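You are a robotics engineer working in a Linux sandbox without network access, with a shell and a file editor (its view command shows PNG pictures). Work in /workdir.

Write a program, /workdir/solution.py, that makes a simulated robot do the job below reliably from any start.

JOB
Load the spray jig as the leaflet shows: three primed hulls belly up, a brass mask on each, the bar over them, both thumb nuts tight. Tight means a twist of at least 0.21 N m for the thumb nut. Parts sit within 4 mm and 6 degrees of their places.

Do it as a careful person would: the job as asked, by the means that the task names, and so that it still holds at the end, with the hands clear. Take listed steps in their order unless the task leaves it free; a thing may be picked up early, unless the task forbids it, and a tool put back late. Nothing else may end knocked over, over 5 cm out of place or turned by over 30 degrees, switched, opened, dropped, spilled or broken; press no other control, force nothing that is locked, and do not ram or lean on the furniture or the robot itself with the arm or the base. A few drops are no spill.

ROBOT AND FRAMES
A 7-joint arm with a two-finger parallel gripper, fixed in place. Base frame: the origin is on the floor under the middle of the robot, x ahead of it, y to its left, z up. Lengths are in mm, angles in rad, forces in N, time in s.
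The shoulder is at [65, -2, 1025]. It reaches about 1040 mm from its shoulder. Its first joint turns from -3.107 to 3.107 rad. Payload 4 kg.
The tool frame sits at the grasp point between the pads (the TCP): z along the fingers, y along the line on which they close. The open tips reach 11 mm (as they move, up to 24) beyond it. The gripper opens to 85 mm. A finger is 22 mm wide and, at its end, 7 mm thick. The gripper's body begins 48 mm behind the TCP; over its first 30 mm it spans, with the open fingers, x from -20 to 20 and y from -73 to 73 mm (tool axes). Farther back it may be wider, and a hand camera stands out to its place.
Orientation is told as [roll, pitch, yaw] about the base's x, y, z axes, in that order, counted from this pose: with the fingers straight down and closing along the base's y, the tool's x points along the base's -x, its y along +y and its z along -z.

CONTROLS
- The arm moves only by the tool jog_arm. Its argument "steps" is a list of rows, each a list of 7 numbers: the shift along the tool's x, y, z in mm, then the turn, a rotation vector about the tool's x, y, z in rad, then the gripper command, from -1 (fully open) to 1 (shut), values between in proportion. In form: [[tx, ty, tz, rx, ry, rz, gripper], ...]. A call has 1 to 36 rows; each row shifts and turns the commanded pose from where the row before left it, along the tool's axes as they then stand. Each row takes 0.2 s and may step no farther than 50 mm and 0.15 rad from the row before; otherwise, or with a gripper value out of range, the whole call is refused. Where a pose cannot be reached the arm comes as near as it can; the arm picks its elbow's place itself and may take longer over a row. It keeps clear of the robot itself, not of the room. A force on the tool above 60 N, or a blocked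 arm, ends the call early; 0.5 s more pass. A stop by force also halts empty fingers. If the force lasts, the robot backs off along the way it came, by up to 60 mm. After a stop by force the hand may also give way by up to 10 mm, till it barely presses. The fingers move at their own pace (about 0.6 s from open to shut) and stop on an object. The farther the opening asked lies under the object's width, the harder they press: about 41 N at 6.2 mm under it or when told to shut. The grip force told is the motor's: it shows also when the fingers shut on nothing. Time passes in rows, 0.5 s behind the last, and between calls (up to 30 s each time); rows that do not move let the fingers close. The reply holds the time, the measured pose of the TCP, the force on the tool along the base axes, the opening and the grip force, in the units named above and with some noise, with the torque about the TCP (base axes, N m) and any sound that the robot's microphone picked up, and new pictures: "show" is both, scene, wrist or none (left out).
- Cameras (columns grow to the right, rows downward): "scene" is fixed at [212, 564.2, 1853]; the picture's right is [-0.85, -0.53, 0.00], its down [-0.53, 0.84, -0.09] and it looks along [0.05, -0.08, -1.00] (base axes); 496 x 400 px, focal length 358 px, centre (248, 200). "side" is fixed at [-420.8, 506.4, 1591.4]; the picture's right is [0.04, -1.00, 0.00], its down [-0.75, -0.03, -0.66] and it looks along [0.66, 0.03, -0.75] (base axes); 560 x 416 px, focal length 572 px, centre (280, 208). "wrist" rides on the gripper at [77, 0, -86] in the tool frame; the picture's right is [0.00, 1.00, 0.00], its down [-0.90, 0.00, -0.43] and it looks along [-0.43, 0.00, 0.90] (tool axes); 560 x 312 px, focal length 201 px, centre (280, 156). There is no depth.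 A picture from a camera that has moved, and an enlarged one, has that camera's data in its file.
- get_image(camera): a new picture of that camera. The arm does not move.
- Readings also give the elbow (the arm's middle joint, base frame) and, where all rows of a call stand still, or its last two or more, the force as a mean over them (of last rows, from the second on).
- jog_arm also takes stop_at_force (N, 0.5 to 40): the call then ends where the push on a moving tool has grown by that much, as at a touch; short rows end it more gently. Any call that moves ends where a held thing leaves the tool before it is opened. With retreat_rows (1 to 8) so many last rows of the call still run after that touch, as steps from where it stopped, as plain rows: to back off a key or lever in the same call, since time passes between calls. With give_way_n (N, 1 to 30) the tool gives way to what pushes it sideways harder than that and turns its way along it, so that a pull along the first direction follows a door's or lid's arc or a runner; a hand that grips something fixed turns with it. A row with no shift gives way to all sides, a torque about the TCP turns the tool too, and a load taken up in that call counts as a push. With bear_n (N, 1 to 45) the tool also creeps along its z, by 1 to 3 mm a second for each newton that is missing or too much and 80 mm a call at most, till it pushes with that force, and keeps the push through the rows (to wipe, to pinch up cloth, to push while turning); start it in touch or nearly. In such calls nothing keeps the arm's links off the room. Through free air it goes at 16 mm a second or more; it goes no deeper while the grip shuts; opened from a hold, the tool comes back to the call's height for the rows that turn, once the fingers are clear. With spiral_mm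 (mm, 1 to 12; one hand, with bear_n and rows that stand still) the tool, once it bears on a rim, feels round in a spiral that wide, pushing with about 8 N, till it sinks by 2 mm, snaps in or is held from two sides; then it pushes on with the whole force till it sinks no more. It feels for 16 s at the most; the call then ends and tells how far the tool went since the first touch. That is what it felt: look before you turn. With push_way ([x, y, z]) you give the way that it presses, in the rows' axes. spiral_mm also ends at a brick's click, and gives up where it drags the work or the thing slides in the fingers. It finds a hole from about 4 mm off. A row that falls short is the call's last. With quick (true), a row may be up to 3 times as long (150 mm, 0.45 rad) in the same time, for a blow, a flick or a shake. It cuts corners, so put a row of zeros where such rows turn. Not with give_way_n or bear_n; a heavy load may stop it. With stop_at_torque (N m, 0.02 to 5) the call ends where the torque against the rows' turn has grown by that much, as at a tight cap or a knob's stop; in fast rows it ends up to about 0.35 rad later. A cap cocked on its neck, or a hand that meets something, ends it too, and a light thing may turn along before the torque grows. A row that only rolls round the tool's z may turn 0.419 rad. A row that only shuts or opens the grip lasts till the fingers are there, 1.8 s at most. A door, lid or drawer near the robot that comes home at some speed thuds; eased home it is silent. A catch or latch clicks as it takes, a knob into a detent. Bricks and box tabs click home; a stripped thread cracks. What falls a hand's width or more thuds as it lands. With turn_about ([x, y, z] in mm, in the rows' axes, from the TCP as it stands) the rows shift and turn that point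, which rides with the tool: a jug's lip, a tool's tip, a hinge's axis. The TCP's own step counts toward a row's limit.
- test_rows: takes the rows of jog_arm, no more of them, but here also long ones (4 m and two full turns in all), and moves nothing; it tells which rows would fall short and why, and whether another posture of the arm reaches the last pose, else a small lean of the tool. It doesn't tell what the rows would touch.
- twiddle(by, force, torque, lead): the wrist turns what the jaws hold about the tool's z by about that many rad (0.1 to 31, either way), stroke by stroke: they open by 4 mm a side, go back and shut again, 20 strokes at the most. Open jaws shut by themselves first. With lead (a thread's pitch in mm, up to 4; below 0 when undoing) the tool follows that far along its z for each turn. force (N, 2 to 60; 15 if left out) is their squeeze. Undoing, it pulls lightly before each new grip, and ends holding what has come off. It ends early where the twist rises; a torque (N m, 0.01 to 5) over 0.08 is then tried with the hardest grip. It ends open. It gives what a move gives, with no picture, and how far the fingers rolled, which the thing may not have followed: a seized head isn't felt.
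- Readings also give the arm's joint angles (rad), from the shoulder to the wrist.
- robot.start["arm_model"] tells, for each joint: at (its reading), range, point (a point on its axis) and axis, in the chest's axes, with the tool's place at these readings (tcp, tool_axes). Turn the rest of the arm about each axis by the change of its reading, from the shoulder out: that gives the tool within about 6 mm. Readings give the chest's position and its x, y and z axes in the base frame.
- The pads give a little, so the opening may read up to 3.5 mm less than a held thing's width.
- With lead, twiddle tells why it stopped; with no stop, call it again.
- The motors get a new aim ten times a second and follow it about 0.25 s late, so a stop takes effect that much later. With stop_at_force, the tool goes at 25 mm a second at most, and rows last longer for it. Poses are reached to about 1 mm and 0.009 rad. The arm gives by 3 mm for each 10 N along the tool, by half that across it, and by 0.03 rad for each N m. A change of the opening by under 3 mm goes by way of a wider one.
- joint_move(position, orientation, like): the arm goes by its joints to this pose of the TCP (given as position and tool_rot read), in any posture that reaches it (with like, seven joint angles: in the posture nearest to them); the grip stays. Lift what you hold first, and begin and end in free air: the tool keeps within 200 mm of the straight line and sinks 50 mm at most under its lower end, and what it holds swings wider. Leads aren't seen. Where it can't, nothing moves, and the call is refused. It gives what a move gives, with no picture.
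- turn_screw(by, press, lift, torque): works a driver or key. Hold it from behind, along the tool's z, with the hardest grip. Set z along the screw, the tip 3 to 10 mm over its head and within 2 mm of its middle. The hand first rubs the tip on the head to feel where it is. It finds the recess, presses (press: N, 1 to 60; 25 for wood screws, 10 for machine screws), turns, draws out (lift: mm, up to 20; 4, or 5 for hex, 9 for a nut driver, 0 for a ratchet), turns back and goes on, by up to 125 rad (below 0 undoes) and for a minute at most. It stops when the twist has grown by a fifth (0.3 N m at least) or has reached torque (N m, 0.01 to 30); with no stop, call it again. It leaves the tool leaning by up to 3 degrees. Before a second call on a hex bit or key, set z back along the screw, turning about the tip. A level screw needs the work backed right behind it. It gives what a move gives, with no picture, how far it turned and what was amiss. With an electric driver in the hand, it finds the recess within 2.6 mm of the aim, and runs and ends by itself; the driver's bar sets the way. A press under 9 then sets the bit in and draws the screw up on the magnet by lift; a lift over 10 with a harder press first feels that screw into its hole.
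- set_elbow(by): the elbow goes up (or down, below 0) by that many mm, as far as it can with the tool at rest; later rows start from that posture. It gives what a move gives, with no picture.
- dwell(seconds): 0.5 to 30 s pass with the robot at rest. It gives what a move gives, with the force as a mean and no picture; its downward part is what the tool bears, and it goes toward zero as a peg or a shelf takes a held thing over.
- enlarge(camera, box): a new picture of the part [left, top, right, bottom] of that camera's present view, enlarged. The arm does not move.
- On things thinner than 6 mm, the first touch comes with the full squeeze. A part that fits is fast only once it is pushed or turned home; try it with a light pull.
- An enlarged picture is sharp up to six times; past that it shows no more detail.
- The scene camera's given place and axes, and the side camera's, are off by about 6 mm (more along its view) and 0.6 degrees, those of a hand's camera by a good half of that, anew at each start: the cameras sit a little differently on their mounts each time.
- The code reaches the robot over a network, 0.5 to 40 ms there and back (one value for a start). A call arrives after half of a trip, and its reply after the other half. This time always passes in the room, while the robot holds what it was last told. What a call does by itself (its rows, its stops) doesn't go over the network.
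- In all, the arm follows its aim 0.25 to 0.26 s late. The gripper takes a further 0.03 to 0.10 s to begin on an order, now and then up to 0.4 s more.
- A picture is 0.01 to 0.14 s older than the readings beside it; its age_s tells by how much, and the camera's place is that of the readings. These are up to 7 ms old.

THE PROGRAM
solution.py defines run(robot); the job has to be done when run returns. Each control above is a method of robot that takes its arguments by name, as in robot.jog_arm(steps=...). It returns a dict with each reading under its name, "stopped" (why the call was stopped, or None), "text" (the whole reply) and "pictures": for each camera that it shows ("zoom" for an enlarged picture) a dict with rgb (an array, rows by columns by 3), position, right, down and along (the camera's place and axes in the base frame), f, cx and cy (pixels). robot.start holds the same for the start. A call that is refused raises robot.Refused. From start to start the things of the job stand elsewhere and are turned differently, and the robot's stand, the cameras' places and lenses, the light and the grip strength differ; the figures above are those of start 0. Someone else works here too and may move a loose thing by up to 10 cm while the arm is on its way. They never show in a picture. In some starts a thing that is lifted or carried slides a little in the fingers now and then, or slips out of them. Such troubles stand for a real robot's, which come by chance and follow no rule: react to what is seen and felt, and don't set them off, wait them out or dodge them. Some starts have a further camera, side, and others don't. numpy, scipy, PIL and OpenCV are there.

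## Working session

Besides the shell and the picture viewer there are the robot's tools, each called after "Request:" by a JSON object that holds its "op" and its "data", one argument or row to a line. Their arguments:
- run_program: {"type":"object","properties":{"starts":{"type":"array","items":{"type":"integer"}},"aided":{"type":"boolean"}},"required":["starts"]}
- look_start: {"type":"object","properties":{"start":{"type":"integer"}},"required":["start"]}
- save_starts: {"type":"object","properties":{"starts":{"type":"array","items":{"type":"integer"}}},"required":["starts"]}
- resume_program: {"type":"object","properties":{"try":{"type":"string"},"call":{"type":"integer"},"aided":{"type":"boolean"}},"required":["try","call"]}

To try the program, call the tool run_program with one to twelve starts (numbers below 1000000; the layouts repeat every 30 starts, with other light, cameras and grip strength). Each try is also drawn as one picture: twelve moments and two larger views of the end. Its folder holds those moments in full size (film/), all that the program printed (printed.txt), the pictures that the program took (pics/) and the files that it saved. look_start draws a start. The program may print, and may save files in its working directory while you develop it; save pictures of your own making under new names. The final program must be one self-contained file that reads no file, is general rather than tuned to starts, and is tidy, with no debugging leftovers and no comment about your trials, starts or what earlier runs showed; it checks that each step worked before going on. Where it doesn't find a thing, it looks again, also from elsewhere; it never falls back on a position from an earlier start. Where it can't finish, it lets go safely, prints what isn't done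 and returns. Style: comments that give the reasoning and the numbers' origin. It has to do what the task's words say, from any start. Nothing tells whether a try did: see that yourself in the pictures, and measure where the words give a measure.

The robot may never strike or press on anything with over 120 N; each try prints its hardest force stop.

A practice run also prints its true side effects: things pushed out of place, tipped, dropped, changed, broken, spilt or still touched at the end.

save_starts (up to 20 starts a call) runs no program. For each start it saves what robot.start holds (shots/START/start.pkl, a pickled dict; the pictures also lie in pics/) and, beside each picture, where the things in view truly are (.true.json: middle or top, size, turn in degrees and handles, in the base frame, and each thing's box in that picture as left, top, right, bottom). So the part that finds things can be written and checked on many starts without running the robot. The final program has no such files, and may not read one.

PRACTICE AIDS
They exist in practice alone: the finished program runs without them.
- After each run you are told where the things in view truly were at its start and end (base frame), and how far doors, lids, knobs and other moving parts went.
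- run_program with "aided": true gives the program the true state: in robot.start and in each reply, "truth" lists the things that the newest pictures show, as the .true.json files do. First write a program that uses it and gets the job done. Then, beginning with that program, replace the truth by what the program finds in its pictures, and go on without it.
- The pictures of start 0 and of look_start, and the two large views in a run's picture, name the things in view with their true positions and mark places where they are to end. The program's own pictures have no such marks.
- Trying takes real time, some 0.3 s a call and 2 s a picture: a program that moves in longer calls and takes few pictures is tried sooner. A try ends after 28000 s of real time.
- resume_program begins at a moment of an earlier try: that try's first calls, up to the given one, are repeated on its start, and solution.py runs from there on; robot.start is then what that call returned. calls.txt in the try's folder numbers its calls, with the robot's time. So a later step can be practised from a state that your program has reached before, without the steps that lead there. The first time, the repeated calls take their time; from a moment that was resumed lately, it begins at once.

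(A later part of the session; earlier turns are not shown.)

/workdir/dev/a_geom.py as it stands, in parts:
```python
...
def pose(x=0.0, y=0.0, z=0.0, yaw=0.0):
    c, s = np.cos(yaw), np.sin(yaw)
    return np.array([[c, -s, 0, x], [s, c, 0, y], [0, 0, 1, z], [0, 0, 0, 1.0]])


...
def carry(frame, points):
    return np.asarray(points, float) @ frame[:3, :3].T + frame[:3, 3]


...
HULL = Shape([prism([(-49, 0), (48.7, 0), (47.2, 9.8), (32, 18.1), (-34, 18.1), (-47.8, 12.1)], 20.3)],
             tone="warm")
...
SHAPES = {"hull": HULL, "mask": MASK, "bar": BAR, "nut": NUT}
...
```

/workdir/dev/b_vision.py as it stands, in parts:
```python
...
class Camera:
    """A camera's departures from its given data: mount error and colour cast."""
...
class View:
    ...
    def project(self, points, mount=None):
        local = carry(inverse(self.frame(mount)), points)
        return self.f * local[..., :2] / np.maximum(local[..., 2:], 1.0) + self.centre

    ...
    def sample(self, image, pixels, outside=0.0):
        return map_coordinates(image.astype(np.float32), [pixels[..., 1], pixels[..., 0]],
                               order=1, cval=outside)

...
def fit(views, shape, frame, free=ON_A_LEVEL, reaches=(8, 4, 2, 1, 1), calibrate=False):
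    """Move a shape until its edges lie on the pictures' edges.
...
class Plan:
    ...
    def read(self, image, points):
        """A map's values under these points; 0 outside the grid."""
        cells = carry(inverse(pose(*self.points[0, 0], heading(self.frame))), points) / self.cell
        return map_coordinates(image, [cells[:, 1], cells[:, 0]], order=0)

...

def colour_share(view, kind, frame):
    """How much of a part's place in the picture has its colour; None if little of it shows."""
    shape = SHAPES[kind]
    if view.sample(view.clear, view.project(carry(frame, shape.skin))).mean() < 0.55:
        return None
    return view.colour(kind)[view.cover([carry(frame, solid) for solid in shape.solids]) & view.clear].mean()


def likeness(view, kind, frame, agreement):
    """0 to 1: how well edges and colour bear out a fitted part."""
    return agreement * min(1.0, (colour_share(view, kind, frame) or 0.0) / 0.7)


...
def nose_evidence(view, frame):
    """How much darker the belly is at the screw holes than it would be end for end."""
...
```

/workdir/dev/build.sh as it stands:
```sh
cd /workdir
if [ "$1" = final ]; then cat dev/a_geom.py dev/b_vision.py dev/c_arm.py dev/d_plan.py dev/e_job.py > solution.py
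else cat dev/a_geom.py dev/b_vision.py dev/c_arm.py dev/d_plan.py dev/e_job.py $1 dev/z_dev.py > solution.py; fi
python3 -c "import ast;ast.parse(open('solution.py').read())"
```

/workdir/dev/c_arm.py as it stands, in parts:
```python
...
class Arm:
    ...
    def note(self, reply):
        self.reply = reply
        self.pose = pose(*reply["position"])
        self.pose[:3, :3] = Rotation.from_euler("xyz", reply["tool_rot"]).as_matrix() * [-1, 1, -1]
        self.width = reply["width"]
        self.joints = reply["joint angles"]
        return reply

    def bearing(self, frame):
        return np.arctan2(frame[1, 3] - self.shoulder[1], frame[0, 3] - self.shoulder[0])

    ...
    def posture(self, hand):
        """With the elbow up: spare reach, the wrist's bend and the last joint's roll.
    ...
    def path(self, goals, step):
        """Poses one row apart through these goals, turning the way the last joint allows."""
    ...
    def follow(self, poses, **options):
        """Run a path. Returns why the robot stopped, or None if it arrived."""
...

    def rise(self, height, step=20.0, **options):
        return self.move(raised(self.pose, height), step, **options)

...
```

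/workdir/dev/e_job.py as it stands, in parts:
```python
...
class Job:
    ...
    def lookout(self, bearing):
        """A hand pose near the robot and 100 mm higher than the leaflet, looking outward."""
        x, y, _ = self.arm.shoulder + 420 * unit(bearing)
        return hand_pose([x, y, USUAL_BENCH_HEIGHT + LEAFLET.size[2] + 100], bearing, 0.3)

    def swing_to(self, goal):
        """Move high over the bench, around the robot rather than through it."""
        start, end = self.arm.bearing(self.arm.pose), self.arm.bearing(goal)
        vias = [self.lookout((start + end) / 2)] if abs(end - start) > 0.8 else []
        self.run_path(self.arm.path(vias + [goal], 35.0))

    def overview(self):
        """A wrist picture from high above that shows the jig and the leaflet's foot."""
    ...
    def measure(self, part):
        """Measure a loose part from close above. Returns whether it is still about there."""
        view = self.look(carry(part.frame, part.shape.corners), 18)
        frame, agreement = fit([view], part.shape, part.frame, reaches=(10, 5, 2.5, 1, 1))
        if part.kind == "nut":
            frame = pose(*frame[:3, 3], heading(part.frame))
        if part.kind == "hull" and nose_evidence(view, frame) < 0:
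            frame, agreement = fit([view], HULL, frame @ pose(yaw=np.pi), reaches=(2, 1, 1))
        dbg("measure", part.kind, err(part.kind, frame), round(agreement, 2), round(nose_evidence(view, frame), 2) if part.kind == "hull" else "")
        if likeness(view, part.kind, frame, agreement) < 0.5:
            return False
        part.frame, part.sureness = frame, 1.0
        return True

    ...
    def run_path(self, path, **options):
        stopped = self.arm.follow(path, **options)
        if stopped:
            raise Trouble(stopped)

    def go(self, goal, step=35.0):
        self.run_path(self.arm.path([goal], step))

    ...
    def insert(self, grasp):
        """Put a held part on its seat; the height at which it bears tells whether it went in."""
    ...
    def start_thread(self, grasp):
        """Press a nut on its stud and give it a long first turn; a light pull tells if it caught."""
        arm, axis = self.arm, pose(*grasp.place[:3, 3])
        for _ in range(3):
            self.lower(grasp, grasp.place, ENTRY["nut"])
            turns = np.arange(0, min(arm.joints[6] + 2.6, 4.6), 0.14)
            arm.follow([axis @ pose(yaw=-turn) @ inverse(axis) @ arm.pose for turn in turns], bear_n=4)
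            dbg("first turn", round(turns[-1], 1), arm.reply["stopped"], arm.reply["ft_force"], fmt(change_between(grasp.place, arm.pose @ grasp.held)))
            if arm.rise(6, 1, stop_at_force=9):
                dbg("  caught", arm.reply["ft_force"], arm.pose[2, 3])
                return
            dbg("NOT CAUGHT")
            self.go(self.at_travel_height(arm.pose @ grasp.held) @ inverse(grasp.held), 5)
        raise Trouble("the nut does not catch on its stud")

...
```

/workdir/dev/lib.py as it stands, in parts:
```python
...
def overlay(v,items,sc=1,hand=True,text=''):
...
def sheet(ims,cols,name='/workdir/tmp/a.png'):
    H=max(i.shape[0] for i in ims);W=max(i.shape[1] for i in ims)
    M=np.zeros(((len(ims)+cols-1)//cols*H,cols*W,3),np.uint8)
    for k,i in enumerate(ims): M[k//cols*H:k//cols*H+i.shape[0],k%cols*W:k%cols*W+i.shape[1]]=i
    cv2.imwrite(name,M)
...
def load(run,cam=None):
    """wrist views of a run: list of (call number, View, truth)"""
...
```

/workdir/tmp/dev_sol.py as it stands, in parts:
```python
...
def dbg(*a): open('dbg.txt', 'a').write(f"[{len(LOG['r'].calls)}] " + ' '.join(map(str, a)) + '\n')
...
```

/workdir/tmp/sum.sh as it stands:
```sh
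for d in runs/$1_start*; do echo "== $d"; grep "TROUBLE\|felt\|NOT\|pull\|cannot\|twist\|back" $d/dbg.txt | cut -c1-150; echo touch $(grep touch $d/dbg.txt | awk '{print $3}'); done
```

```bash
cd /workdir; cat > tmp/t1.py <<'E'
import sys; sys.path.insert(0,'dev')
from lib import *
L=load('021_start18')
n,v,t=[l for l in L if l[0]==103][0]
hs=[x for x in t if x['name'].endswith('hull')]
print([(h['centre'],h['yaw']) for h in hs])
h=max(hs,key=lambda h:h['centre'][1])
T=pose(*h['centre'][:2],740,np.radians(h['yaw']))
T,a=fit([v],HULL,T,reaches=(10,5,2.5,1,1)); print(a, v.sample(v.clear, v.project(carry(T, HULL.skin))).mean(), colour_share(v,'hull',T))
sheet([overlay(v,[(HULL,T)],1.0)],1)
E
timeout 100 python3 tmp/t1.py
```

```text
[([460.0, 503.0, 761.0], 45.0), ([507.0, 456.0, 761.0], 45.0), ([279.0, 874.0, 749.0], -1.0)]
0.9479166666666666 0.65933615 0.9893900466267009
```

View /workdir/tmp/a.png

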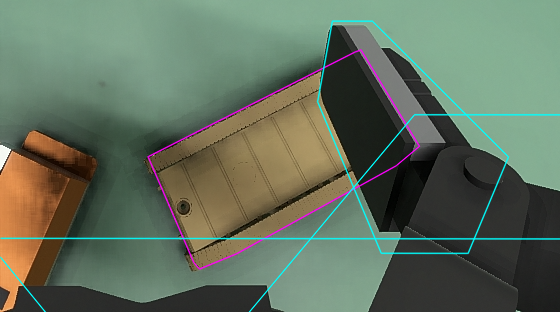

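```bash
cd /workdir; diff <(sed -n '/def hover/,/def approach/p' runs/021_start18/solution.py) <(sed -n '/def hover/,/def approach/p' dev/e_job.py); sed -n 1,200p runs/021_start18/dbg.txt | grep -n "" | sed -n '18,32p' | cut -c1-200; python3 - <<'E'
import pickle
start,calls=pickle.load(open('/workdir/runs/021_start18/log.pkl','rb'))
print(calls[102][1], calls[103][1])
E
```

```text
18:[69] held (-0.0 -0.1 -0.0 | 0 0 -1) 0.92 (0.1 -0.1 0.7 | -0 3 -1) 0.97 true (-0.9 0.1 -0.5 yaw 0 tilt 0) w 41.1
19:[73]   down (0.4 0.2 0.2 | 2 -1 -2) stopped in row 7: the force on the tool changed by as much a
20:[76]   put (0.3 0.1 0.0 | 0 0 -0) 0.96 true (0.1 0.7 -0.3 yaw -0 tilt 0)
21:[81]   touch -0.8
22:[81] plan hull D855 lean 0.7 cost 7.3 False
23:[85] measure hull 1/-0 0.9 0.88
24:[85] plan hull D855 lean 0.6 cost 7.0 False
25:[89] measure hull 1/-0 0.97 0.86
26:[93] TROUBLE the fingers shut to 0 mm, which is not the hull 0.0 (88.6,346.8,27.5 yaw -12.1 tilt 145.6)
27:[99] stock n0/0 m1/0 b2/-0 m2/0 m1/1 n0/0 h1/-180
28:[99] pull
29:[103] measure hull 1/0 0.95 0.4
30:[107] stock n0/0 m1/0 b2/-0 m2/0 m1/1 n0/0 h0/-180
31:[107] pull
32:[111] measure hull 2/0 0.94 0.45
{'camera': 'wrist', 'box': [220, 176, 442, 300]} {'steps': [[0, 0, 0, 0, 0, 0, -1.0]]}
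```

```bash
cd /workdir; head -3 runs/021_start18/dbg.txt; cat > tmp/t1.py <<'E'
import sys; sys.path.insert(0,'dev')
from lib import *
import re
cam=Camera(); m=open('runs/021_start18/dbg.txt').readline().split('[')[2].split(']')[0]; cam.mount=np.array(list(map(float,m.split())))/[1,1,1,1000,1000,1000]
L=load('021_start18',cam)
n,v,t=[l for l in L if l[0]==103][0]
hs=[x for x in t if x['name'].endswith('hull')]
h=max(hs,key=lambda h:h['centre'][1])
for dy in (0,np.pi):
  T=pose(*h['centre'][:2],740,np.radians(h['yaw'])+dy)
  T,a=fit([v],HULL,T,reaches=(10,5,2.5,1,1)); print(a, v.sample(v.clear, v.project(carry(T, HULL.skin))).mean(), colour_share(v,'hull',T), nose_evidence(v,T))
E
timeout 100 python3 tmp/t1.py
```

```text
[16] jig (459.9,502.0,740.2 yaw 45.2 tilt 0.0) 0.95 [ 0.9  2.4 -0.7  1.8  2.6  0.4]
[16] leaflet (116.0,-0.0,0.0 yaw -0.0 tilt 0.0)
[16] stock m0/1 b1/-0 n1/0 m1/-0 n1/0 m1/0 h2/179 h2/180 h0/1
0.9538461538461539 0.5336677 None 0.41370147
0.9242424242424242 0.48912933 None -0.45122528
```

```bash
cd /workdir; python3 - <<'E'
import json,glob,numpy as np
for s in (18,):
    for f in glob.glob(f'shots/{s}/pics/*scene*.true.json'):
        d=json.load(open(f))
        for t in (d if isinstance(d,list) else d['things']): print({k:v for k,v in t.items() if k!='box'})
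# relative to the jig
for s in range(30):
    ts={}
    for f in glob.glob(f'shots/{s}/pics/*.true.json'):
        d=json.load(open(f))
        for t in (d if isinstance(d,list) else d['things']): ts[(t['name'],tuple(t.get('centre',t.get('top'))))]=t
    j=[t for t in ts.values() if 'jig' in t['name']]
    if not j: continue
    j=j[0]; c=np.array(j.get('centre',j.get('top')))[:2]; y=np.radians(j['yaw'])
    R=np.array([[np.cos(y),np.sin(y)],[-np.sin(y),np.cos(y)]])
    print(s,j['yaw'],[(t['name'][:9],(R@(np.array(t.get('centre',t.get('top')))[:2]-c)).round().tolist()) for t in ts.values() if not any(k in t['name'] for k in('hull','mask','bar','nut','jig'))]) if s<6 else 0
E
```

```text
{'name': 'primed hull', 'centre': [303.0, 672.0, 749.0], 'size': [100.0, 41.0, 18.0], 'yaw': 44.0, 'tilt': 0, 'foot_top_z': [740.0, 758.0]}
{'name': 'brass belly mask', 'centre': [714.0, 334.0, 761.0], 'size': [107.0, 27.0, 43.0], 'yaw': 118.0, 'tilt': 0, 'foot_top_z': [740.0, 783.0]}
{'name': 'primed hull', 'centre': [214.0, 609.0, 749.0], 'size': [100.0, 41.0, 18.0], 'yaw': 121.0, 'tilt': 0, 'foot_top_z': [740.0, 758.0]}
{'name': 'brass belly mask', 'centre': [530.0, 296.0, 761.0], 'size': [107.0, 27.0, 43.0], 'yaw': 46.0, 'tilt': 0, 'foot_top_z': [740.0, 783.0]}
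{'name': 'primed hull', 'centre': [294.0, 822.0, 749.0], 'size': [100.0, 41.0, 18.0], 'yaw': 33.0, 'tilt': 0, 'foot_top_z': [740.0, 758.0]}
{'name': 'brass belly mask', 'centre': [623.0, 456.0, 761.0], 'size': [107.0, 27.0, 43.0], 'yaw': 140.0, 'tilt': 0, 'foot_top_z': [740.0, 783.0]}
{'name': 'clamp bar', 'centre': [375.0, 405.0, 745.0], 'size': [262.0, 26.0, 10.0], 'yaw': 142.0, 'tilt': 0, 'foot_top_z': [740.0, 750.0]}
{'name': 'thumb nut', 'centre': [141.0, 765.0, 749.0], 'size': [28.0, 28.0, 18.0], 'yaw': -61.0, 'tilt': 0, 'foot_top_z': [740.0, 758.0]}
{'name': 'thumb nut', 'centre': [583.0, 269.0, 749.0], 'size': [28.0, 28.0, 18.0], 'yaw': -115.0, 'tilt': 0, 'foot_top_z': [740.0, 758.0]}
2 -45.0 [('side slid', [-479.0, -289.0]), ('side slid', [-478.0, -154.0])]
```

View /workdir/runs/021_start18/film.png

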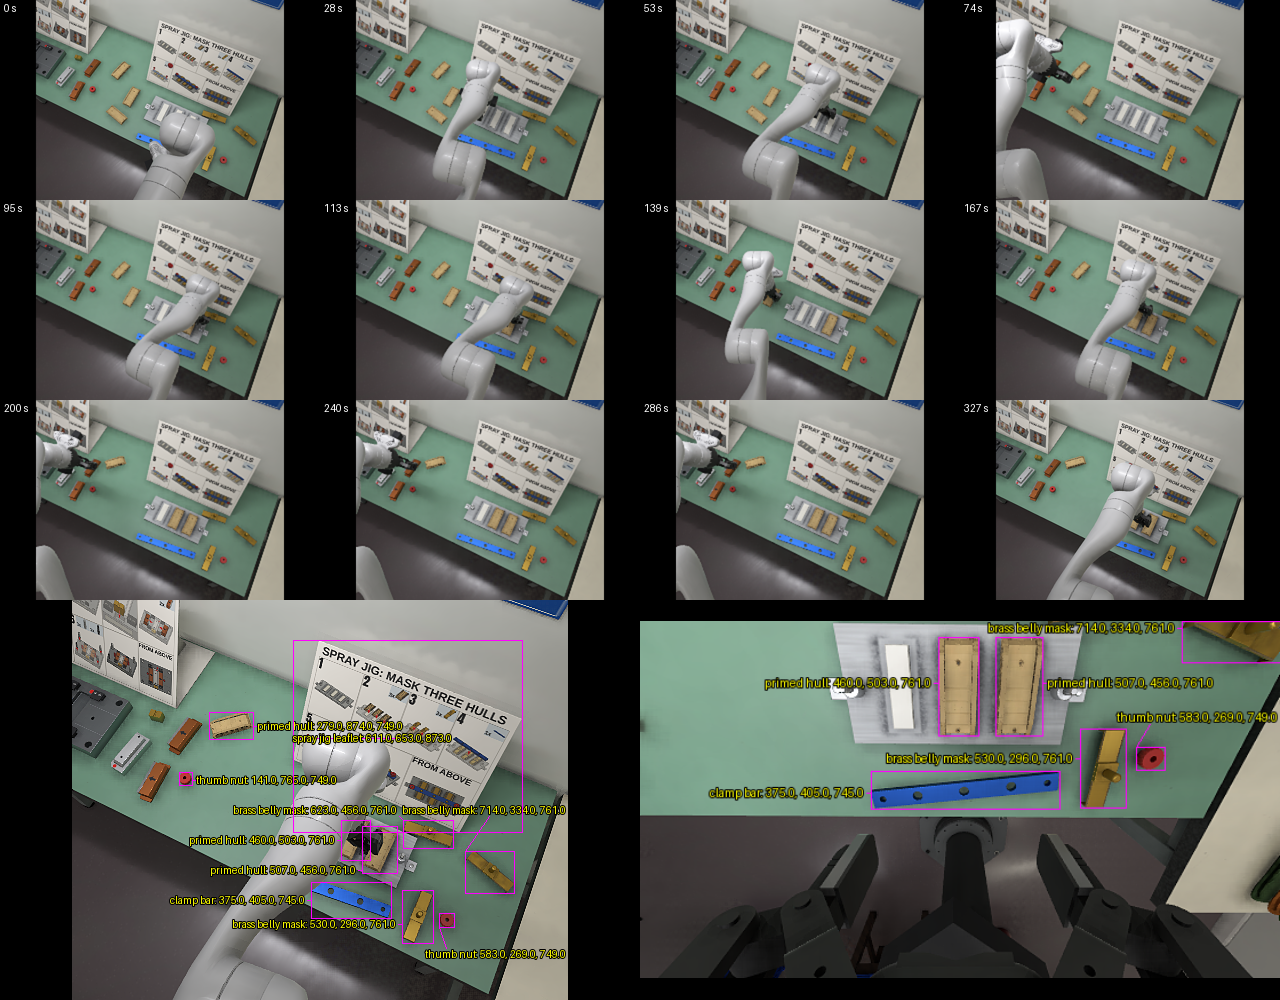

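```bash
cd /workdir; python3 - <<'E'
import re
def sub(path, old, new):
    s=open(path).read(); assert s.count(old)==1,(path,old,s.count(old)); open(path,'w').write(s.replace(old,new))
b='dev/b_vision.py'; c='dev/c_arm.py'; d='dev/d_plan.py'; e='dev/e_job.py'
sub(b,'''def colour_share(view, kind, frame):
    """How much of a part's place in the picture has its colour; None if little of it shows."""
    shape = SHAPES[kind]
    if view.sample(view.clear, view.project(carry(frame, shape.skin))).mean() < 0.55:''','''def colour_share(view, kind, frame, shown=0.55):
    """How much of a part's place in the picture has its colour; None if less than `shown` shows."""
    shape = SHAPES[kind]
    if view.sample(view.clear, view.project(carry(frame, shape.skin))).mean() < shown:''')
sub(b,'''def likeness(view, kind, frame, agreement):
    """0 to 1: how well edges and colour bear out a fitted part."""
    return agreement * min(1.0, (colour_share(view, kind, frame) or 0.0) / 0.7)''','''def likeness(view, kind, frame, agreement, shown=0.55):
    """0 to 1: how well edges and colour bear out a fitted part."""
    return agreement * min(1.0, (colour_share(view, kind, frame, shown) or 0.0) / 0.7)''')
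sub(e,'''        if likeness(view, part.kind, frame, agreement) < 0.5:
            return False''','''        if likeness(view, part.kind, frame, agreement, shown=0.25) < 0.5:  # a finger may hide one end
            return False''')
sub(e,'''            if arm.rise(6, 1, stop_at_force=9):
                dbg("  caught", arm.reply["ft_force"], arm.pose[2, 3])
                return
''','''            level = arm.pose[2, 3]
            arm.rise(6, 1, stop_at_force=9)
            dbg("  pulled", arm.reply["ft_force"], round(arm.pose[2, 3] - level, 1))
            if arm.pose[2, 3] - level < 1.5:  # a free nut comes up by 4 mm or more
                return
''')
sub(e,'''        self.run_path(self.arm.path(vias + [goal], 35.0))

    def overview''','''        if self.arm.follow(self.arm.path(vias + [goal], 35.0)):
            # Folded close to its body, the arm can block itself; a move by the joints frees it.
            self.arm.unfold_to(self.lookout(end))
            self.go(goal)

    def overview''')
sub(c,'''    def rise(self, height''','''    def unfold_to(self, goal):
        """Go to a pose by the joints, ending with the elbow up."""
        angles = Rotation.from_matrix(goal[:3, :3] * [-1, 1, -1]).as_euler("xyz")
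        like = [self.bearing(goal), 0.3, 0, 1.4, 0, 1.2, self.posture(goal)[2]]
        self.note(self.robot.joint_move(position=goal[:3, 3].tolist(), orientation=angles.tolist(),
                                        like=[float(v) for v in like]))

    def rise(self, height''')
E
sh dev/build.sh
```

```text
(no output)
```

Request:
{"op": "run_program", "data": {
  "starts": [17,18,11,12,13,19,20,22,23,24,25,26],
  "aided": true
}}

```text
start 17: the program ran to its end; ended at 860 s after 315 calls; force stops 0; side effects: none; picture: runs/022_start17/film.png
truly, at the start (base frame, mm): primed hull middle [229.0, 455.0, 749.0], turned 117.0 degrees; brass belly mask middle [549.0, 166.0, 761.0], turned 52.0 degrees; primed hull middle [151.0, 624.0, 749.0], turned 88.0 degrees; brass belly mask middle [497.0, 286.0, 761.0], turned 22.0 degrees; primed hull middle [289.0, 705.0, 749.0], turned 103.0 degrees; brass belly mask middle [695.0, 273.0, 761.0], turned 87.0 degrees; clamp bar middle [351.0, 292.0, 745.0], turned -48.0 degrees; thumb nut middle [283.0, 536.0, 749.0], turned -90.0 degrees; thumb nut middle [598.0, 112.0, 749.0], turned -154.0 degrees; side slide middle [33.0, 681.0, 750.0], turned -40.0 degrees
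truly, at the end (base frame, mm): primed hull middle [424.0, 396.0, 761.0], turned 45.0 degrees; brass belly mask middle [424.0, 396.0, 774.0], turned 46.0 degrees; primed hull middle [471.0, 349.0, 761.0], turned 45.0 degrees; brass belly mask middle [378.0, 442.0, 774.0], turned 45.0 degrees; primed hull middle [378.0, 442.0, 761.0], turned 45.0 degrees; brass belly mask middle [471.0, 349.0, 774.0], turned 45.0 degrees; clamp bar middle [425.0, 396.0, 778.0], turned -45.0 degrees; thumb nut middle [506.0, 314.0, 792.0], turned -24.0 degrees; thumb nut middle [342.0, 478.0, 792.0], turned -22.0 degrees; spray jig leaflet middle [561.0, 540.0, 873.0], turned -50.0 degrees
The jig is loaded and both nuts are tight.
cpu 67

start 18: the program ran to its end; ended at 921 s after 360 calls; force stops 0; side effects: none; picture: runs/022_start18/film.png
truly, at the start (base frame, mm): primed hull middle [303.0, 672.0, 749.0], turned 44.0 degrees; brass belly mask middle [714.0, 334.0, 761.0], turned 118.0 degrees; primed hull middle [214.0, 609.0, 749.0], turned 121.0 degrees; brass belly mask middle [530.0, 296.0, 761.0], turned 46.0 degrees; primed hull middle [294.0, 822.0, 749.0], turned 33.0 degrees; brass belly mask middle [623.0, 456.0, 761.0], turned 140.0 degrees; clamp bar middle [375.0, 405.0, 745.0], turned 142.0 degrees; thumb nut middle [141.0, 765.0, 749.0], turned -61.0 degrees; thumb nut middle [583.0, 269.0, 749.0], turned -115.0 degrees
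truly, at the end (base frame, mm): primed hull middle [459.0, 502.0, 761.0], turned 45.0 degrees; brass belly mask middle [459.0, 502.0, 774.0], turned -135.0 degrees; primed hull middle [507.0, 456.0, 761.0], turned 45.0 degrees; brass belly mask middle [507.0, 455.0, 774.0], turned 45.0 degrees; primed hull middle [413.0, 548.0, 761.0], turned 45.0 degrees; brass belly mask middle [413.0, 549.0, 774.0], turned -135.0 degrees; clamp bar middle [460.0, 503.0, 778.0], turned 135.0 degrees; thumb nut middle [378.0, 584.0, 792.0], turned 13.0 degrees; thumb nut middle [542.0, 420.0, 792.0], turned -7.0 degrees; spray jig leaflet middle [611.0, 653.0, 873.0], turned -45.0 degrees
The jig is loaded and both nuts are tight.
cpu 56

start 11: the program ran to its end; ended at 1080 s after 475 calls; force stops 0; side effects: none; picture: runs/022_start11/film.png
truly, at the start (base frame, mm): primed hull middle [149.0, 685.0, 749.0], turned -3.0 degrees; brass belly mask middle [609.0, 376.0, 761.0], turned 69.0 degrees; primed hull middle [242.0, 547.0, 749.0], turned -27.0 degrees; brass belly mask middle [685.0, 286.0, 761.0], turned -57.0 degrees; primed hull middle [243.0, 771.0, 749.0], turned -93.0 degrees; brass belly mask middle [749.0, 363.0, 761.0], turned -120.0 degrees; clamp bar middle [458.0, 357.0, 745.0], turned -39.0 degrees; thumb nut middle [314.0, 619.0, 749.0], turned 147.0 degrees; thumb nut middle [576.0, 504.0, 749.0], turned -91.0 degrees
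truly, at the end (base frame, mm): primed hull middle [507.0, 456.0, 761.0], turned 45.0 degrees; brass belly mask middle [460.0, 503.0, 774.0], turned -135.0 degrees; primed hull middle [459.0, 502.0, 761.0], turned 45.0 degrees; brass belly mask middle [507.0, 456.0, 774.0], turned 45.0 degrees; primed hull middle [413.0, 549.0, 761.0], turned 45.0 degrees; brass belly mask middle [413.0, 549.0, 774.0], turned 45.0 degrees; clamp bar middle [460.0, 502.0, 778.0], turned 135.0 degrees; thumb nut middle [542.0, 420.0, 792.0], turned -177.0 degrees; thumb nut middle [378.0, 584.0, 792.0], turned 10.0 degrees; spray jig leaflet middle [611.0, 653.0, 873.0], turned -45.0 degrees
The jig is loaded and both nuts are tight.
cpu 73

start 12: the program ran to its end; ended at 932 s after 367 calls; force stops 0; side effects: none; picture: runs/022_start12/film.png
truly, at the start (base frame, mm): primed hull middle [444.0, 327.0, 749.0], turned -45.0 degrees; brass belly mask middle [782.0, 22.0, 761.0], turned 49.0 degrees; primed hull middle [501.0, 588.0, 749.0], turned 55.0 degrees; brass belly mask middle [839.0, -66.0, 761.0], turned 132.0 degrees; primed hull middle [508.0, 473.0, 749.0], turned 23.0 degrees; brass belly mask middle [891.0, 45.0, 761.0], turned -139.0 degrees; clamp bar middle [512.0, 126.0, 745.0], turned -40.0 degrees; thumb nut middle [386.0, 479.0, 749.0], turned 117.0 degrees; thumb nut middle [696.0, 23.0, 749.0], turned 125.0 degrees; side slide middle [245.0, 469.0, 750.0], turned -40.0 degrees; hull core insert middle [209.0, 555.0, 756.0], turned 129.0 degrees; side slide middle [341.0, 564.0, 750.0], turned -49.0 degrees; brass gate block middle [290.0, 636.0, 753.0], turned -35.0 degrees; mould bolster middle [103.0, 711.0, 762.0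], turned -45.0 degrees
truly, at the end (base frame, mm): primed hull middle [684.0, 137.0, 761.0], turned 45.0 degrees; brass belly mask middle [683.0, 137.0, 774.0], turned 45.0 degrees; primed hull middle [637.0, 184.0, 761.0], turned 45.0 degrees; brass belly mask middle [637.0, 183.0, 774.0], turned 45.0 degrees; primed hull middle [590.0, 231.0, 761.0], turned 45.0 degrees; brass belly mask middle [590.0, 230.0, 774.0], turned -135.0 degrees; clamp bar middle [636.0, 184.0, 778.0], turned -45.0 degrees; thumb nut middle [718.0, 102.0, 792.0], turned 171.0 degrees; thumb nut middle [554.0, 266.0, 792.0], turned -77.0 degrees; spray jig leaflet middle [783.0, 293.0, 873.0], turned -48.0 degrees
The jig is loaded and both nuts are tight.
cpu 63

start 13: the program ran to its end; ended at 922 s after 356 calls; force stops 0; side effects: none; picture: runs/022_start13/film.png
truly, at the start (base frame, mm): primed hull middle [109.0, 571.0, 749.0], turned 8.0 degrees; brass belly mask middle [743.0, 180.0, 761.0], turned -164.0 degrees; primed hull middle [281.0, 596.0, 749.0], turned -44.0 degrees; brass belly mask middle [605.0, 150.0, 761.0], turned -11.0 degrees; primed hull middle [353.0, 749.0, 749.0], turned 110.0 degrees; brass belly mask middle [611.0, 262.0, 761.0], turned -36.0 degrees; clamp bar middle [356.0, 296.0, 745.0], turned -64.0 degrees; thumb nut middle [205.0, 451.0, 749.0], turned 119.0 degrees; thumb nut middle [551.0, 242.0, 749.0], turned -176.0 degrees; side slide middle [33.0, 681.0, 750.0], turned -40.0 degrees
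truly, at the end (base frame, mm): primed hull middle [471.0, 349.0, 761.0], turned 45.0 degrees; brass belly mask middle [377.0, 442.0, 774.0], turned 45.0 degrees; primed hull middle [424.0, 396.0, 761.0], turned 45.0 degrees; brass belly mask middle [424.0, 396.0, 774.0], turned 45.0 degrees; primed hull middle [378.0, 443.0, 761.0], turned 45.0 degrees; brass belly mask middle [471.0, 349.0, 774.0], turned -135.0 degrees; clamp bar middle [424.0, 395.0, 778.0], turned -45.0 degrees; thumb nut middle [342.0, 478.0, 792.0], turned -177.0 degrees; thumb nut middle [506.0, 314.0, 792.0], turned -81.0 degrees; spray jig leaflet middle [577.0, 547.0, 873.0], turned -45.0 degrees
The jig is loaded and both nuts are tight.
cpu 69

start 19: the program ran to its end; ended at 418 s after 292 calls; force stops 0; side effects: none; picture: runs/022_start19/film.png
truly, at the start (base frame, mm): primed hull middle [119.0, 645.0, 749.0], turned -158.0 degrees; brass belly mask middle [544.0, 415.0, 761.0], turned -60.0 degrees; primed hull middle [237.0, 716.0, 749.0], turned 151.0 degrees; brass belly mask middle [504.0, 265.0, 761.0], turned 72.0 degrees; primed hull middle [294.0, 854.0, 749.0], turned 6.0 degrees; brass belly mask middle [657.0, 375.0, 761.0], turned 62.0 degrees; clamp bar middle [251.0, 499.0, 745.0], turned -51.0 degrees; thumb nut middle [348.0, 338.0, 749.0], turned -170.0 degrees; thumb nut middle [453.0, 356.0, 749.0], turned -15.0 degrees
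truly, at the end (base frame, mm): primed hull middle [400.0, 491.0, 761.0], turned 45.0 degrees; brass belly mask middle [401.0, 491.0, 774.0], turned 45.0 degrees; primed hull middle [354.0, 538.0, 761.0], turned 45.0 degrees; brass belly mask middle [353.0, 538.0, 774.0], turned -135.0 degrees; primed hull middle [307.0, 584.0, 761.0], turned 45.0 degrees; brass belly mask middle [657.0, 375.0, 761.0], turned 62.0 degrees; clamp bar middle [251.0, 499.0, 745.0], turned -51.0 degrees; thumb nut middle [348.0, 338.0, 749.0], turned -170.0 degrees; thumb nut middle [453.0, 356.0, 749.0], turned -15.0 degrees; spray jig leaflet middle [543.0, 654.0, 873.0], turned -46.0 degrees
Not done: the mask could not be brought to its seat. Still to fit: {'mask': 1, 'bar': 1, 'nut': 2}.
cpu 74

start 20: the program ran to its end; ended at 857 s after 311 calls; force stops 0; side effects: none; picture: runs/022_start20/film.png
truly, at the start (base frame, mm): primed hull middle [132.0, 494.0, 749.0], turned -11.0 degrees; brass belly mask middle [508.0, 71.0, 761.0], turned 140.0 degrees; primed hull middle [261.0, 512.0, 749.0], turned -50.0 degrees; brass belly mask middle [616.0, 124.0, 761.0], turned 150.0 degrees; primed hull middle [257.0, 671.0, 749.0], turned 160.0 degrees; brass belly mask middle [657.0, 203.0, 761.0], turned -54.0 degrees; clamp bar middle [316.0, 270.0, 745.0], turned -55.0 degrees; thumb nut middle [187.0, 633.0, 749.0], turned 81.0 degrees; thumb nut middle [548.0, 205.0, 749.0], turned -80.0 degrees; spray jig leaflet middle [566.0, 492.0, 873.0], turned -45.0 degrees; side slide middle [33.0, 610.0, 750.0], turned -40.0 degrees
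truly, at the end (base frame, mm): primed hull middle [424.0, 325.0, 761.0], turned 45.0 degrees; brass belly mask middle [425.0, 326.0, 774.0], turned -135.0 degrees; primed hull middle [377.0, 372.0, 761.0], turned 45.0 degrees; brass belly mask middle [378.0, 372.0, 774.0], turned -135.0 degrees; primed hull middle [471.0, 278.0, 761.0], turned 45.0 degrees; brass belly mask middle [472.0, 279.0, 774.0], turned -135.0 degrees; clamp bar middle [425.0, 325.0, 778.0], turned 135.0 degrees; thumb nut middle [506.0, 243.0, 792.0], turned 135.0 degrees; thumb nut middle [342.0, 407.0, 792.0], turned 118.0 degrees; spray jig leaflet middle [566.0, 492.0, 873.0], turned -45.0 degrees
The jig is loaded and both nuts are tight.
cpu 64

start 22: the program ran to its end; ended at 956 s after 358 calls; force stops 0; side effects: none; picture: runs/022_start22/film.png
truly, at the start (base frame, mm): primed hull middle [226.0, 414.0, 749.0], turned -6.0 degrees; brass belly mask middle [680.0, -47.0, 761.0], turned -51.0 degrees; primed hull middle [374.0, 573.0, 749.0], turned -87.0 degrees; brass belly mask middle [762.0, 126.0, 761.0], turned 144.0 degrees; primed hull middle [453.0, 461.0, 749.0], turned 127.0 degrees; brass belly mask middle [895.0, 189.0, 761.0], turned 32.0 degrees; clamp bar middle [548.0, 143.0, 745.0], turned -43.0 degrees; thumb nut middle [346.0, 354.0, 749.0], turned -120.0 degrees; thumb nut middle [650.0, 278.0, 749.0], turned 34.0 degrees; spray jig leaflet middle [709.0, 411.0, 873.0], turned -44.0 degrees
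truly, at the end (base frame, mm): primed hull middle [566.0, 255.0, 761.0], turned 44.0 degrees; brass belly mask middle [612.0, 208.0, 774.0], turned -135.0 degrees; primed hull middle [612.0, 207.0, 761.0], turned 45.0 degrees; brass belly mask middle [566.0, 255.0, 774.0], turned 44.0 degrees; primed hull middle [519.0, 301.0, 761.0], turned 45.0 degrees; brass belly mask middle [519.0, 301.0, 774.0], turned -135.0 degrees; clamp bar middle [565.0, 254.0, 778.0], turned -45.0 degrees; thumb nut middle [648.0, 173.0, 792.0], turned -56.0 degrees; thumb nut middle [484.0, 337.0, 792.0], turned 87.0 degrees; spray jig leaflet middle [709.0, 411.0, 873.0], turned -44.0 degrees
The jig is loaded and both nuts are tight.
cpu 71

start 23: the program ran to its end; ended at 894 s after 333 calls; force stops 0; side effects: none; picture: runs/022_start23/film.png
truly, at the start (base frame, mm): primed hull middle [70.0, 635.0, 749.0], turned 110.0 degrees; brass belly mask middle [473.0, 283.0, 761.0], turned -137.0 degrees; primed hull middle [121.0, 734.0, 749.0], turned 51.0 degrees; brass belly mask middle [553.0, 257.0, 761.0], turned -152.0 degrees; primed hull middle [223.0, 820.0, 749.0], turned 130.0 degrees; brass belly mask middle [639.0, 336.0, 761.0], turned -71.0 degrees; clamp bar middle [290.0, 337.0, 745.0], turned -45.0 degrees; thumb nut middle [229.0, 625.0, 749.0], turned 13.0 degrees; thumb nut middle [436.0, 314.0, 749.0], turned 57.0 degrees
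truly, at the end (base frame, mm): primed hull middle [400.0, 420.0, 761.0], turned 45.0 degrees; brass belly mask middle [354.0, 466.0, 774.0], turned 45.0 degrees; primed hull middle [354.0, 466.0, 761.0], turned 45.0 degrees; brass belly mask middle [307.0, 514.0, 774.0], turned 45.0 degrees; primed hull middle [307.0, 513.0, 761.0], turned 45.0 degrees; brass belly mask middle [400.0, 420.0, 774.0], turned 46.0 degrees; clamp bar middle [354.0, 467.0, 778.0], turned -45.0 degrees; thumb nut middle [436.0, 385.0, 792.0], turned 64.0 degrees; thumb nut middle [272.0, 549.0, 792.0], turned 121.0 degrees; spray jig leaflet middle [474.0, 605.0, 873.0], turned -42.0 degrees
The jig is loaded and both nuts are tight.
cpu 69

start 24: the program ran to its end; ended at 1032 s after 468 calls; force stops 0; side effects: none; picture: runs/022_start24/film.png
truly, at the start (base frame, mm): primed hull middle [237.0, 655.0, 749.0], turned -142.0 degrees; brass belly mask middle [678.0, 271.0, 761.0], turned -134.0 degrees; primed hull middle [289.0, 466.0, 749.0], turned -36.0 degrees; brass belly mask middle [627.0, 113.0, 761.0], turned -25.0 degrees; primed hull middle [410.0, 720.0, 749.0], turned -103.0 degrees; brass belly mask middle [846.0, 365.0, 761.0], turned 15.0 degrees; clamp bar middle [459.0, 265.0, 745.0], turned -43.0 degrees; thumb nut middle [400.0, 563.0, 749.0], turned 127.0 degrees; thumb nut middle [659.0, 179.0, 749.0], turned -172.0 degrees; spray jig leaflet middle [646.0, 547.0, 873.0], turned -45.0 degrees
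truly, at the end (base frame, mm): primed hull middle [495.0, 396.0, 761.0], turned 45.0 degrees; brass belly mask middle [495.0, 396.0, 774.0], turned -135.0 degrees; primed hull middle [543.0, 350.0, 761.0], turned 45.0 degrees; brass belly mask middle [542.0, 349.0, 774.0], turned -135.0 degrees; primed hull middle [448.0, 443.0, 761.0], turned 45.0 degrees; brass belly mask middle [448.0, 443.0, 774.0], turned 45.0 degrees; clamp bar middle [496.0, 396.0, 778.0], turned -45.0 degrees; thumb nut middle [413.0, 478.0, 792.0], turned -139.0 degrees; thumb nut middle [577.0, 314.0, 792.0], turned -55.0 degrees; spray jig leaflet middle [646.0, 547.0, 873.0], turned -45.0 degrees
The jig is loaded and both nuts are tight.
cpu 64

start 25: the program ran to its end; ended at 466 s after 212 calls; force stops 0; side effects: none; picture: runs/022_start25/film.png
truly, at the start (base frame, mm): primed hull middle [75.0, 604.0, 749.0], turned 93.0 degrees; brass belly mask middle [474.0, 232.0, 761.0], turned 107.0 degrees; primed hull middle [120.0, 682.0, 749.0], turned -46.0 degrees; brass belly mask middle [501.0, 310.0, 761.0], turned -50.0 degrees; primed hull middle [200.0, 795.0, 749.0], turned -124.0 degrees; brass belly mask middle [652.0, 367.0, 761.0], turned 81.0 degrees; clamp bar middle [281.0, 349.0, 745.0], turned 133.0 degrees; thumb nut middle [189.0, 697.0, 749.0], turned -132.0 degrees; thumb nut middle [422.0, 183.0, 749.0], turned -20.0 degrees; spray jig leaflet middle [471.0, 644.0, 873.0], turned -43.0 degrees
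truly, at the end (base frame, mm): primed hull middle [370.0, 504.0, 764.0], turned 56.0 degrees; brass belly mask middle [474.0, 232.0, 761.0], turned 107.0 degrees; primed hull middle [125.0, 685.0, 749.0], turned -42.0 degrees; brass belly mask middle [501.0, 310.0, 761.0], turned -50.0 degrees; primed hull middle [200.0, 795.0, 749.0], turned -124.0 degrees; brass belly mask middle [652.0, 367.0, 761.0], turned 81.0 degrees; clamp bar middle [281.0, 349.0, 745.0], turned 133.0 degrees; thumb nut middle [189.0, 697.0, 749.0], turned -132.0 degrees; thumb nut middle [422.0, 183.0, 749.0], turned -20.0 degrees; spray jig leaflet middle [471.0, 644.0, 873.0], turned -43.0 degrees
Not done: stopped in row 10: the held thing left the tool; the commanded pose is now the measured one. Still to fit: {'hull': 3, 'mask': 3, 'bar': 1, 'nut': 2}.
cpu 39

start 26: the program ran to its end; ended at 922 s after 389 calls; force stops 0; side effects: none; picture: runs/022_start26/film.png
truly, at the start (base frame, mm): primed hull middle [175.0, 514.0, 749.0], turned -61.0 degrees; brass belly mask middle [512.0, 169.0, 761.0], turned -150.0 degrees; primed hull middle [151.0, 697.0, 749.0], turned 144.0 degrees; brass belly mask middle [573.0, 268.0, 761.0], turned 160.0 degrees; primed hull middle [331.0, 768.0, 749.0], turned -145.0 degrees; brass belly mask middle [721.0, 267.0, 761.0], turned -69.0 degrees; clamp bar middle [329.0, 330.0, 745.0], turned -36.0 degrees; thumb nut middle [229.0, 582.0, 749.0], turned 74.0 degrees; thumb nut middle [540.0, 100.0, 749.0], turned -54.0 degrees; side slide middle [-2.0, 716.0, 750.0], turned -40.0 degrees
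truly, at the end (base frame, mm): primed hull middle [389.0, 432.0, 761.0], turned 45.0 degrees; brass belly mask middle [389.0, 431.0, 774.0], turned 45.0 degrees; primed hull middle [436.0, 385.0, 761.0], turned 45.0 degrees; brass belly mask middle [435.0, 385.0, 774.0], turned -135.0 degrees; primed hull middle [342.0, 478.0, 761.0], turned 45.0 degrees; brass belly mask middle [342.0, 478.0, 774.0], turned 45.0 degrees; clamp bar middle [389.0, 432.0, 778.0], turned 135.0 degrees; thumb nut middle [307.0, 513.0, 792.0], turned 145.0 degrees; thumb nut middle [471.0, 349.0, 792.0], turned 73.0 degrees; spray jig leaflet middle [545.0, 569.0, 873.0], turned -43.0 degrees
The jig is loaded and both nuts are tight.
cpu 57
```

```bash
cd /workdir; sh tmp/sum.sh 022 | cut -c1-135
```

```text
== runs/022_start11
[42] TROUBLE stopped in row 10: the held thing left the tool; the commanded pose is now the measured one 0.0 (-82.0,339.3,101.1 yaw -48
[230] TROUBLE stopped in row 7: the held thing left the tool; the commanded pose is now the measured one 0.0 (-58.8,-300.3,106.9 yaw -4
[256]   felt (1.8 4.0 -2.6 | -2 -2 44) None
[257]   back (1.1 2.6 -2.8 | 7 2 -17) None
[310]   pulled [-0.8, -2.4, -2.0] 0.0
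[345]    twist 0.41 28 grip 20.6 27.5
[393]   pulled [-0.7, -2.8, -7.6] 0.0
[465]    twist 0.35 65 grip 21.0 27.5
touch -0.9 -0.9 -0.7 -0.7 -0.8 -0.8 0.0 0.0 0.2
== runs/022_start12
[35] TROUBLE the fingers met something beside the hull 56.6 (126.8,289.8,31.0 yaw -21.9 tilt 179.6)
[270]   felt (0.2 -0.2 -0.0 | -16 5 -5) stopped in row 3: it sank and bears again, or is h
[271]   back (-0.0 -0.0 1.5 | -1 -4 -5) None
[299]   pulled [5.9, -1.1, -2.9] 0.0
[313]    twist 0.39 7 grip 43.2 27.3
[340]   pulled [0.5, -0.2, 0.1] 0.0
[357]    twist 0.39 10 grip 42.9 27.7
touch -0.7 -0.6 -0.6 -0.6 -0.4 -0.6 0.1 0.3 0.0
== runs/022_start13
[169] TROUBLE the fingers shut to 0 mm, which is not the mask 0.0 (-45.2,-301.9,47.2 yaw 30.1 tilt 179.8)
[272]   pulled [1.0, 0.2, 0.8] 0.0
[288]    twist 0.39 9 grip 38.6 27.7
[316]   pulled [-2.1, 2.3, -6.9] 0.0
[346]    twist 0.39 23 grip 39.3 27.3
touch -0.4 -0.5 -0.5 -0.5 -0.5 -0.5 0.1 0.2 0.3
== runs/022_start17
[183] TROUBLE stopped in row 9: the held thing left the tool; the commanded pose is now the measured one 0.0 (-125.9,-22.3,97.9 yaw 87.
[235]   pulled [-2.2, -1.6, -2.9] 0.1
[250]    twist 0.39 8 grip 41.7 27.9
[277]   pulled [0.8, 6.1, -4.7] 0.0
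[305]    twist 0.39 21 grip 41.4 27.4
touch -0.7 -0.5 -0.7 -0.6 -0.6 -0.7 0.3 0.1 0.3
== runs/022_start18
[63] TROUBLE the fingers shut to 0 mm, which is not the hull 0.1 (-0.4,232.0,24.8 yaw -1.9 tilt 179.6)
[263]   pulled [1.4, -0.3, -7.8] 0.1
[283]    twist 0.38 13 grip 31.7 27.2
[330]   pulled [1.2, 0.7, 0.0] 0.0
[350]    twist 0.39 13 grip 31.9 27.9
touch -0.8 -0.7 -0.9 -0.9 -0.9 -0.8 0.0 -0.2 -0.1
== runs/022_start19
[212] cannot follow 1
[213] cannot follow 2
[214] cannot follow 2
[215] cannot follow 3
[216] cannot follow 3
[216] TROUBLE there is no clear way for the hand 85.3 (-0.7,-0.3,135.2 yaw 94.1 tilt 179.7)
[220] cannot follow 1
[221] cannot follow 2
[222] cannot follow 2
[223] cannot follow 3
[224] cannot follow 3
[224] TROUBLE there is no clear way for the hand 85.3 (-78.6,-0.4,219.9 yaw 0.3 tilt 179.8)
[228] cannot follow 1
[229] cannot follow 2
[230] cannot follow 2
[231] cannot follow 3
[232] cannot follow 3
[232] TROUBLE there is no clear way for the hand 85.3 (-80.8,-0.4,220.6 yaw -0.2 tilt 179.7)
[236] cannot follow 1
[237] cannot follow 2
[238] cannot follow 2
[239] cannot follow 3
[240] cannot follow 3
[240] TROUBLE there is no clear way for the hand 85.3 (-79.9,-0.4,219.4 yaw -0.2 tilt 179.5)
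[244] cannot follow 1
[245] cannot follow 2
[246] cannot follow 2
[247] cannot follow 3
[248] cannot follow 3
[248] TROUBLE there is no clear way for the hand 85.3 (-80.8,-0.2,220.8 yaw 0.3 tilt 179.8)
[252] cannot follow 1
[253] cannot follow 2
[254] cannot follow 2
[255] cannot follow 3
[256] cannot follow 3
[256] TROUBLE there is no clear way for the hand 85.3 (-79.1,0.7,219.7 yaw -0.2 tilt 179.7)
[260] cannot follow 1
[261] cannot follow 2
[262] cannot follow 2
[263] cannot follow 3
[264] cannot follow 3
[264] TROUBLE there is no clear way for the hand 85.3 (-79.7,0.3,219.6 yaw 0.3 tilt 179.8)
[268] cannot follow 1
[269] cannot follow 2
[270] cannot follow 2
[271] cannot follow 3
[272] cannot follow 3
[272] TROUBLE there is no clear way for the hand 85.3 (-80.6,-0.0,219.8 yaw -0.2 tilt 179.7)
[276] cannot follow 1
[277] cannot follow 2
[278] cannot follow 2
[279] cannot follow 3
[280] cannot follow 3
[280] TROUBLE there is no clear way for the hand 85.3 (-79.6,0.2,220.2 yaw -0.2 tilt 179.8)
[284] cannot follow 1
[285] cannot follow 2
[286] cannot follow 2
[287] cannot follow 3
[288] cannot follow 3
[288] TROUBLE there is no clear way for the hand 85.3 (-79.6,0.3,220.3 yaw 0.3 tilt 179.7)
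touch -0.6 -0.5 -0.4 -0.7 -0.5
== runs/022_start20
[234]   pulled [-1.1, -0.9, -1.3] 0.0
[251]    twist 0.4 10 grip 35.4 27.6
[277]   pulled [1.7, 2.1, 0.1] 0.0
[301]    twist 0.4 17 grip 36.4 27.7
touch -0.7 -0.7 -0.8 -0.7 -0.5 -0.6 0.1 0.1 0.4
== runs/022_start22
[46]   felt (1.7 -0.4 1.0 | 5 -17 -18) None
[47]   back (-0.0 -0.5 1.1 | 5 -15 -5) None
[267]   pulled [4.8, 0.4, -5.1] 0.0
[283]    twist 0.39 9 grip 39.2 27.3
[330]   pulled [0.8, 2.5, -4.9] 0.0
[348]    twist 0.4 11 grip 38.7 27.9
touch -0.6 -0.7 -0.5 -0.6 -0.6 -0.7 0.0 0.2 0.3
== runs/022_start23
[131] TROUBLE stopped in row 8: the held thing left the tool; the commanded pose is now the measured one 0.0 (110.0,-294.4,111.1 yaw -2
[260]   pulled [3.1, 1.6, -6.3] 0.0
[279]    twist 0.4 12 grip 44.1 27.4
[306]   pulled [0.5, 3.0, -7.8] 0.1
[323]    twist 0.41 10 grip 43.9 27.6
touch -0.8 -0.8 -0.8 -0.6 -0.7 -0.7 -0.1 -0.1 0.1
== runs/022_start24
[161]   felt (0.7 1.9 -1.5 | 4 -2 -1) stopped in row 3: it sank and bears again, or is h
[162]   back (-0.8 0.2 -0.6 | 6 -0 -1) None
[190]   felt (0.2 0.9 -2.6 | -5 7 10) None
[191]   back (0.3 1.1 -2.6 | 0 2 -8) None
[287]   pulled [-1.5, 0.8, -1.6] 0.1
[359]    twist 0.36 65 grip 23.7 28.2
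[386]   pulled [0.4, 0.3, -0.1] 0.0
[458]    twist 0.36 65 grip 23.9 27.7
touch -0.6 -0.7 -0.6 -0.8 -0.8 -0.7 0.0 0.0 0.1
== runs/022_start25
[38] TROUBLE the hull does not lie in the fingers as it should 6.2 (14.0,-65.5,55.2 yaw -0.5 tilt 179.8)
[68]   felt (0.1 -3.1 12.5 | 36 25 77) None
[79]   felt (-3.4 -3.0 11.9 | 20 -9 78) None
[80] TROUBLE the hull does not go onto its seat 40.7 (8.6,-67.1,96.6 yaw 4.6 tilt 179.1)
[111]   felt (-1.0 0.6 22.4 | 11 7 33) None
[122]   felt (0.6 -3.6 22.6 | 9 -5 23) None
[123] TROUBLE the hull does not go onto its seat 40.7 (10.6,-71.8,94.8 yaw 2.2 tilt 179.4)
[154]   felt (7.9 0.5 22.4 | 5 -2 -15) None
[165]   felt (0.4 3.5 18.9 | 3 -24 29) None
[166] TROUBLE the hull does not go onto its seat 40.4 (-12.7,-63.8,98.5 yaw 1.2 tilt 178.0)
[192]   felt (-3.3 2.2 20.6 | 1 -9 -3) None
[203]   felt (-0.9 -1.1 20.2 | 4 -5 -18) None
[204] TROUBLE the hull does not go onto its seat 40.6 (-16.4,-65.9,96.8 yaw 0.6 tilt 179.7)
touch
== runs/022_start26
[246]   pulled [0.7, -1.4, -2.3] 0.0
[281]    twist 0.39 28 grip 23.3 28.0
[307]   pulled [-0.9, -2.2, -3.8] 0.0
[379]    twist 0.36 65 grip 23.5 28.0
touch -0.5 -0.5 -0.5 -0.5 -0.6 -0.4 0.2 0.4 0.1
```

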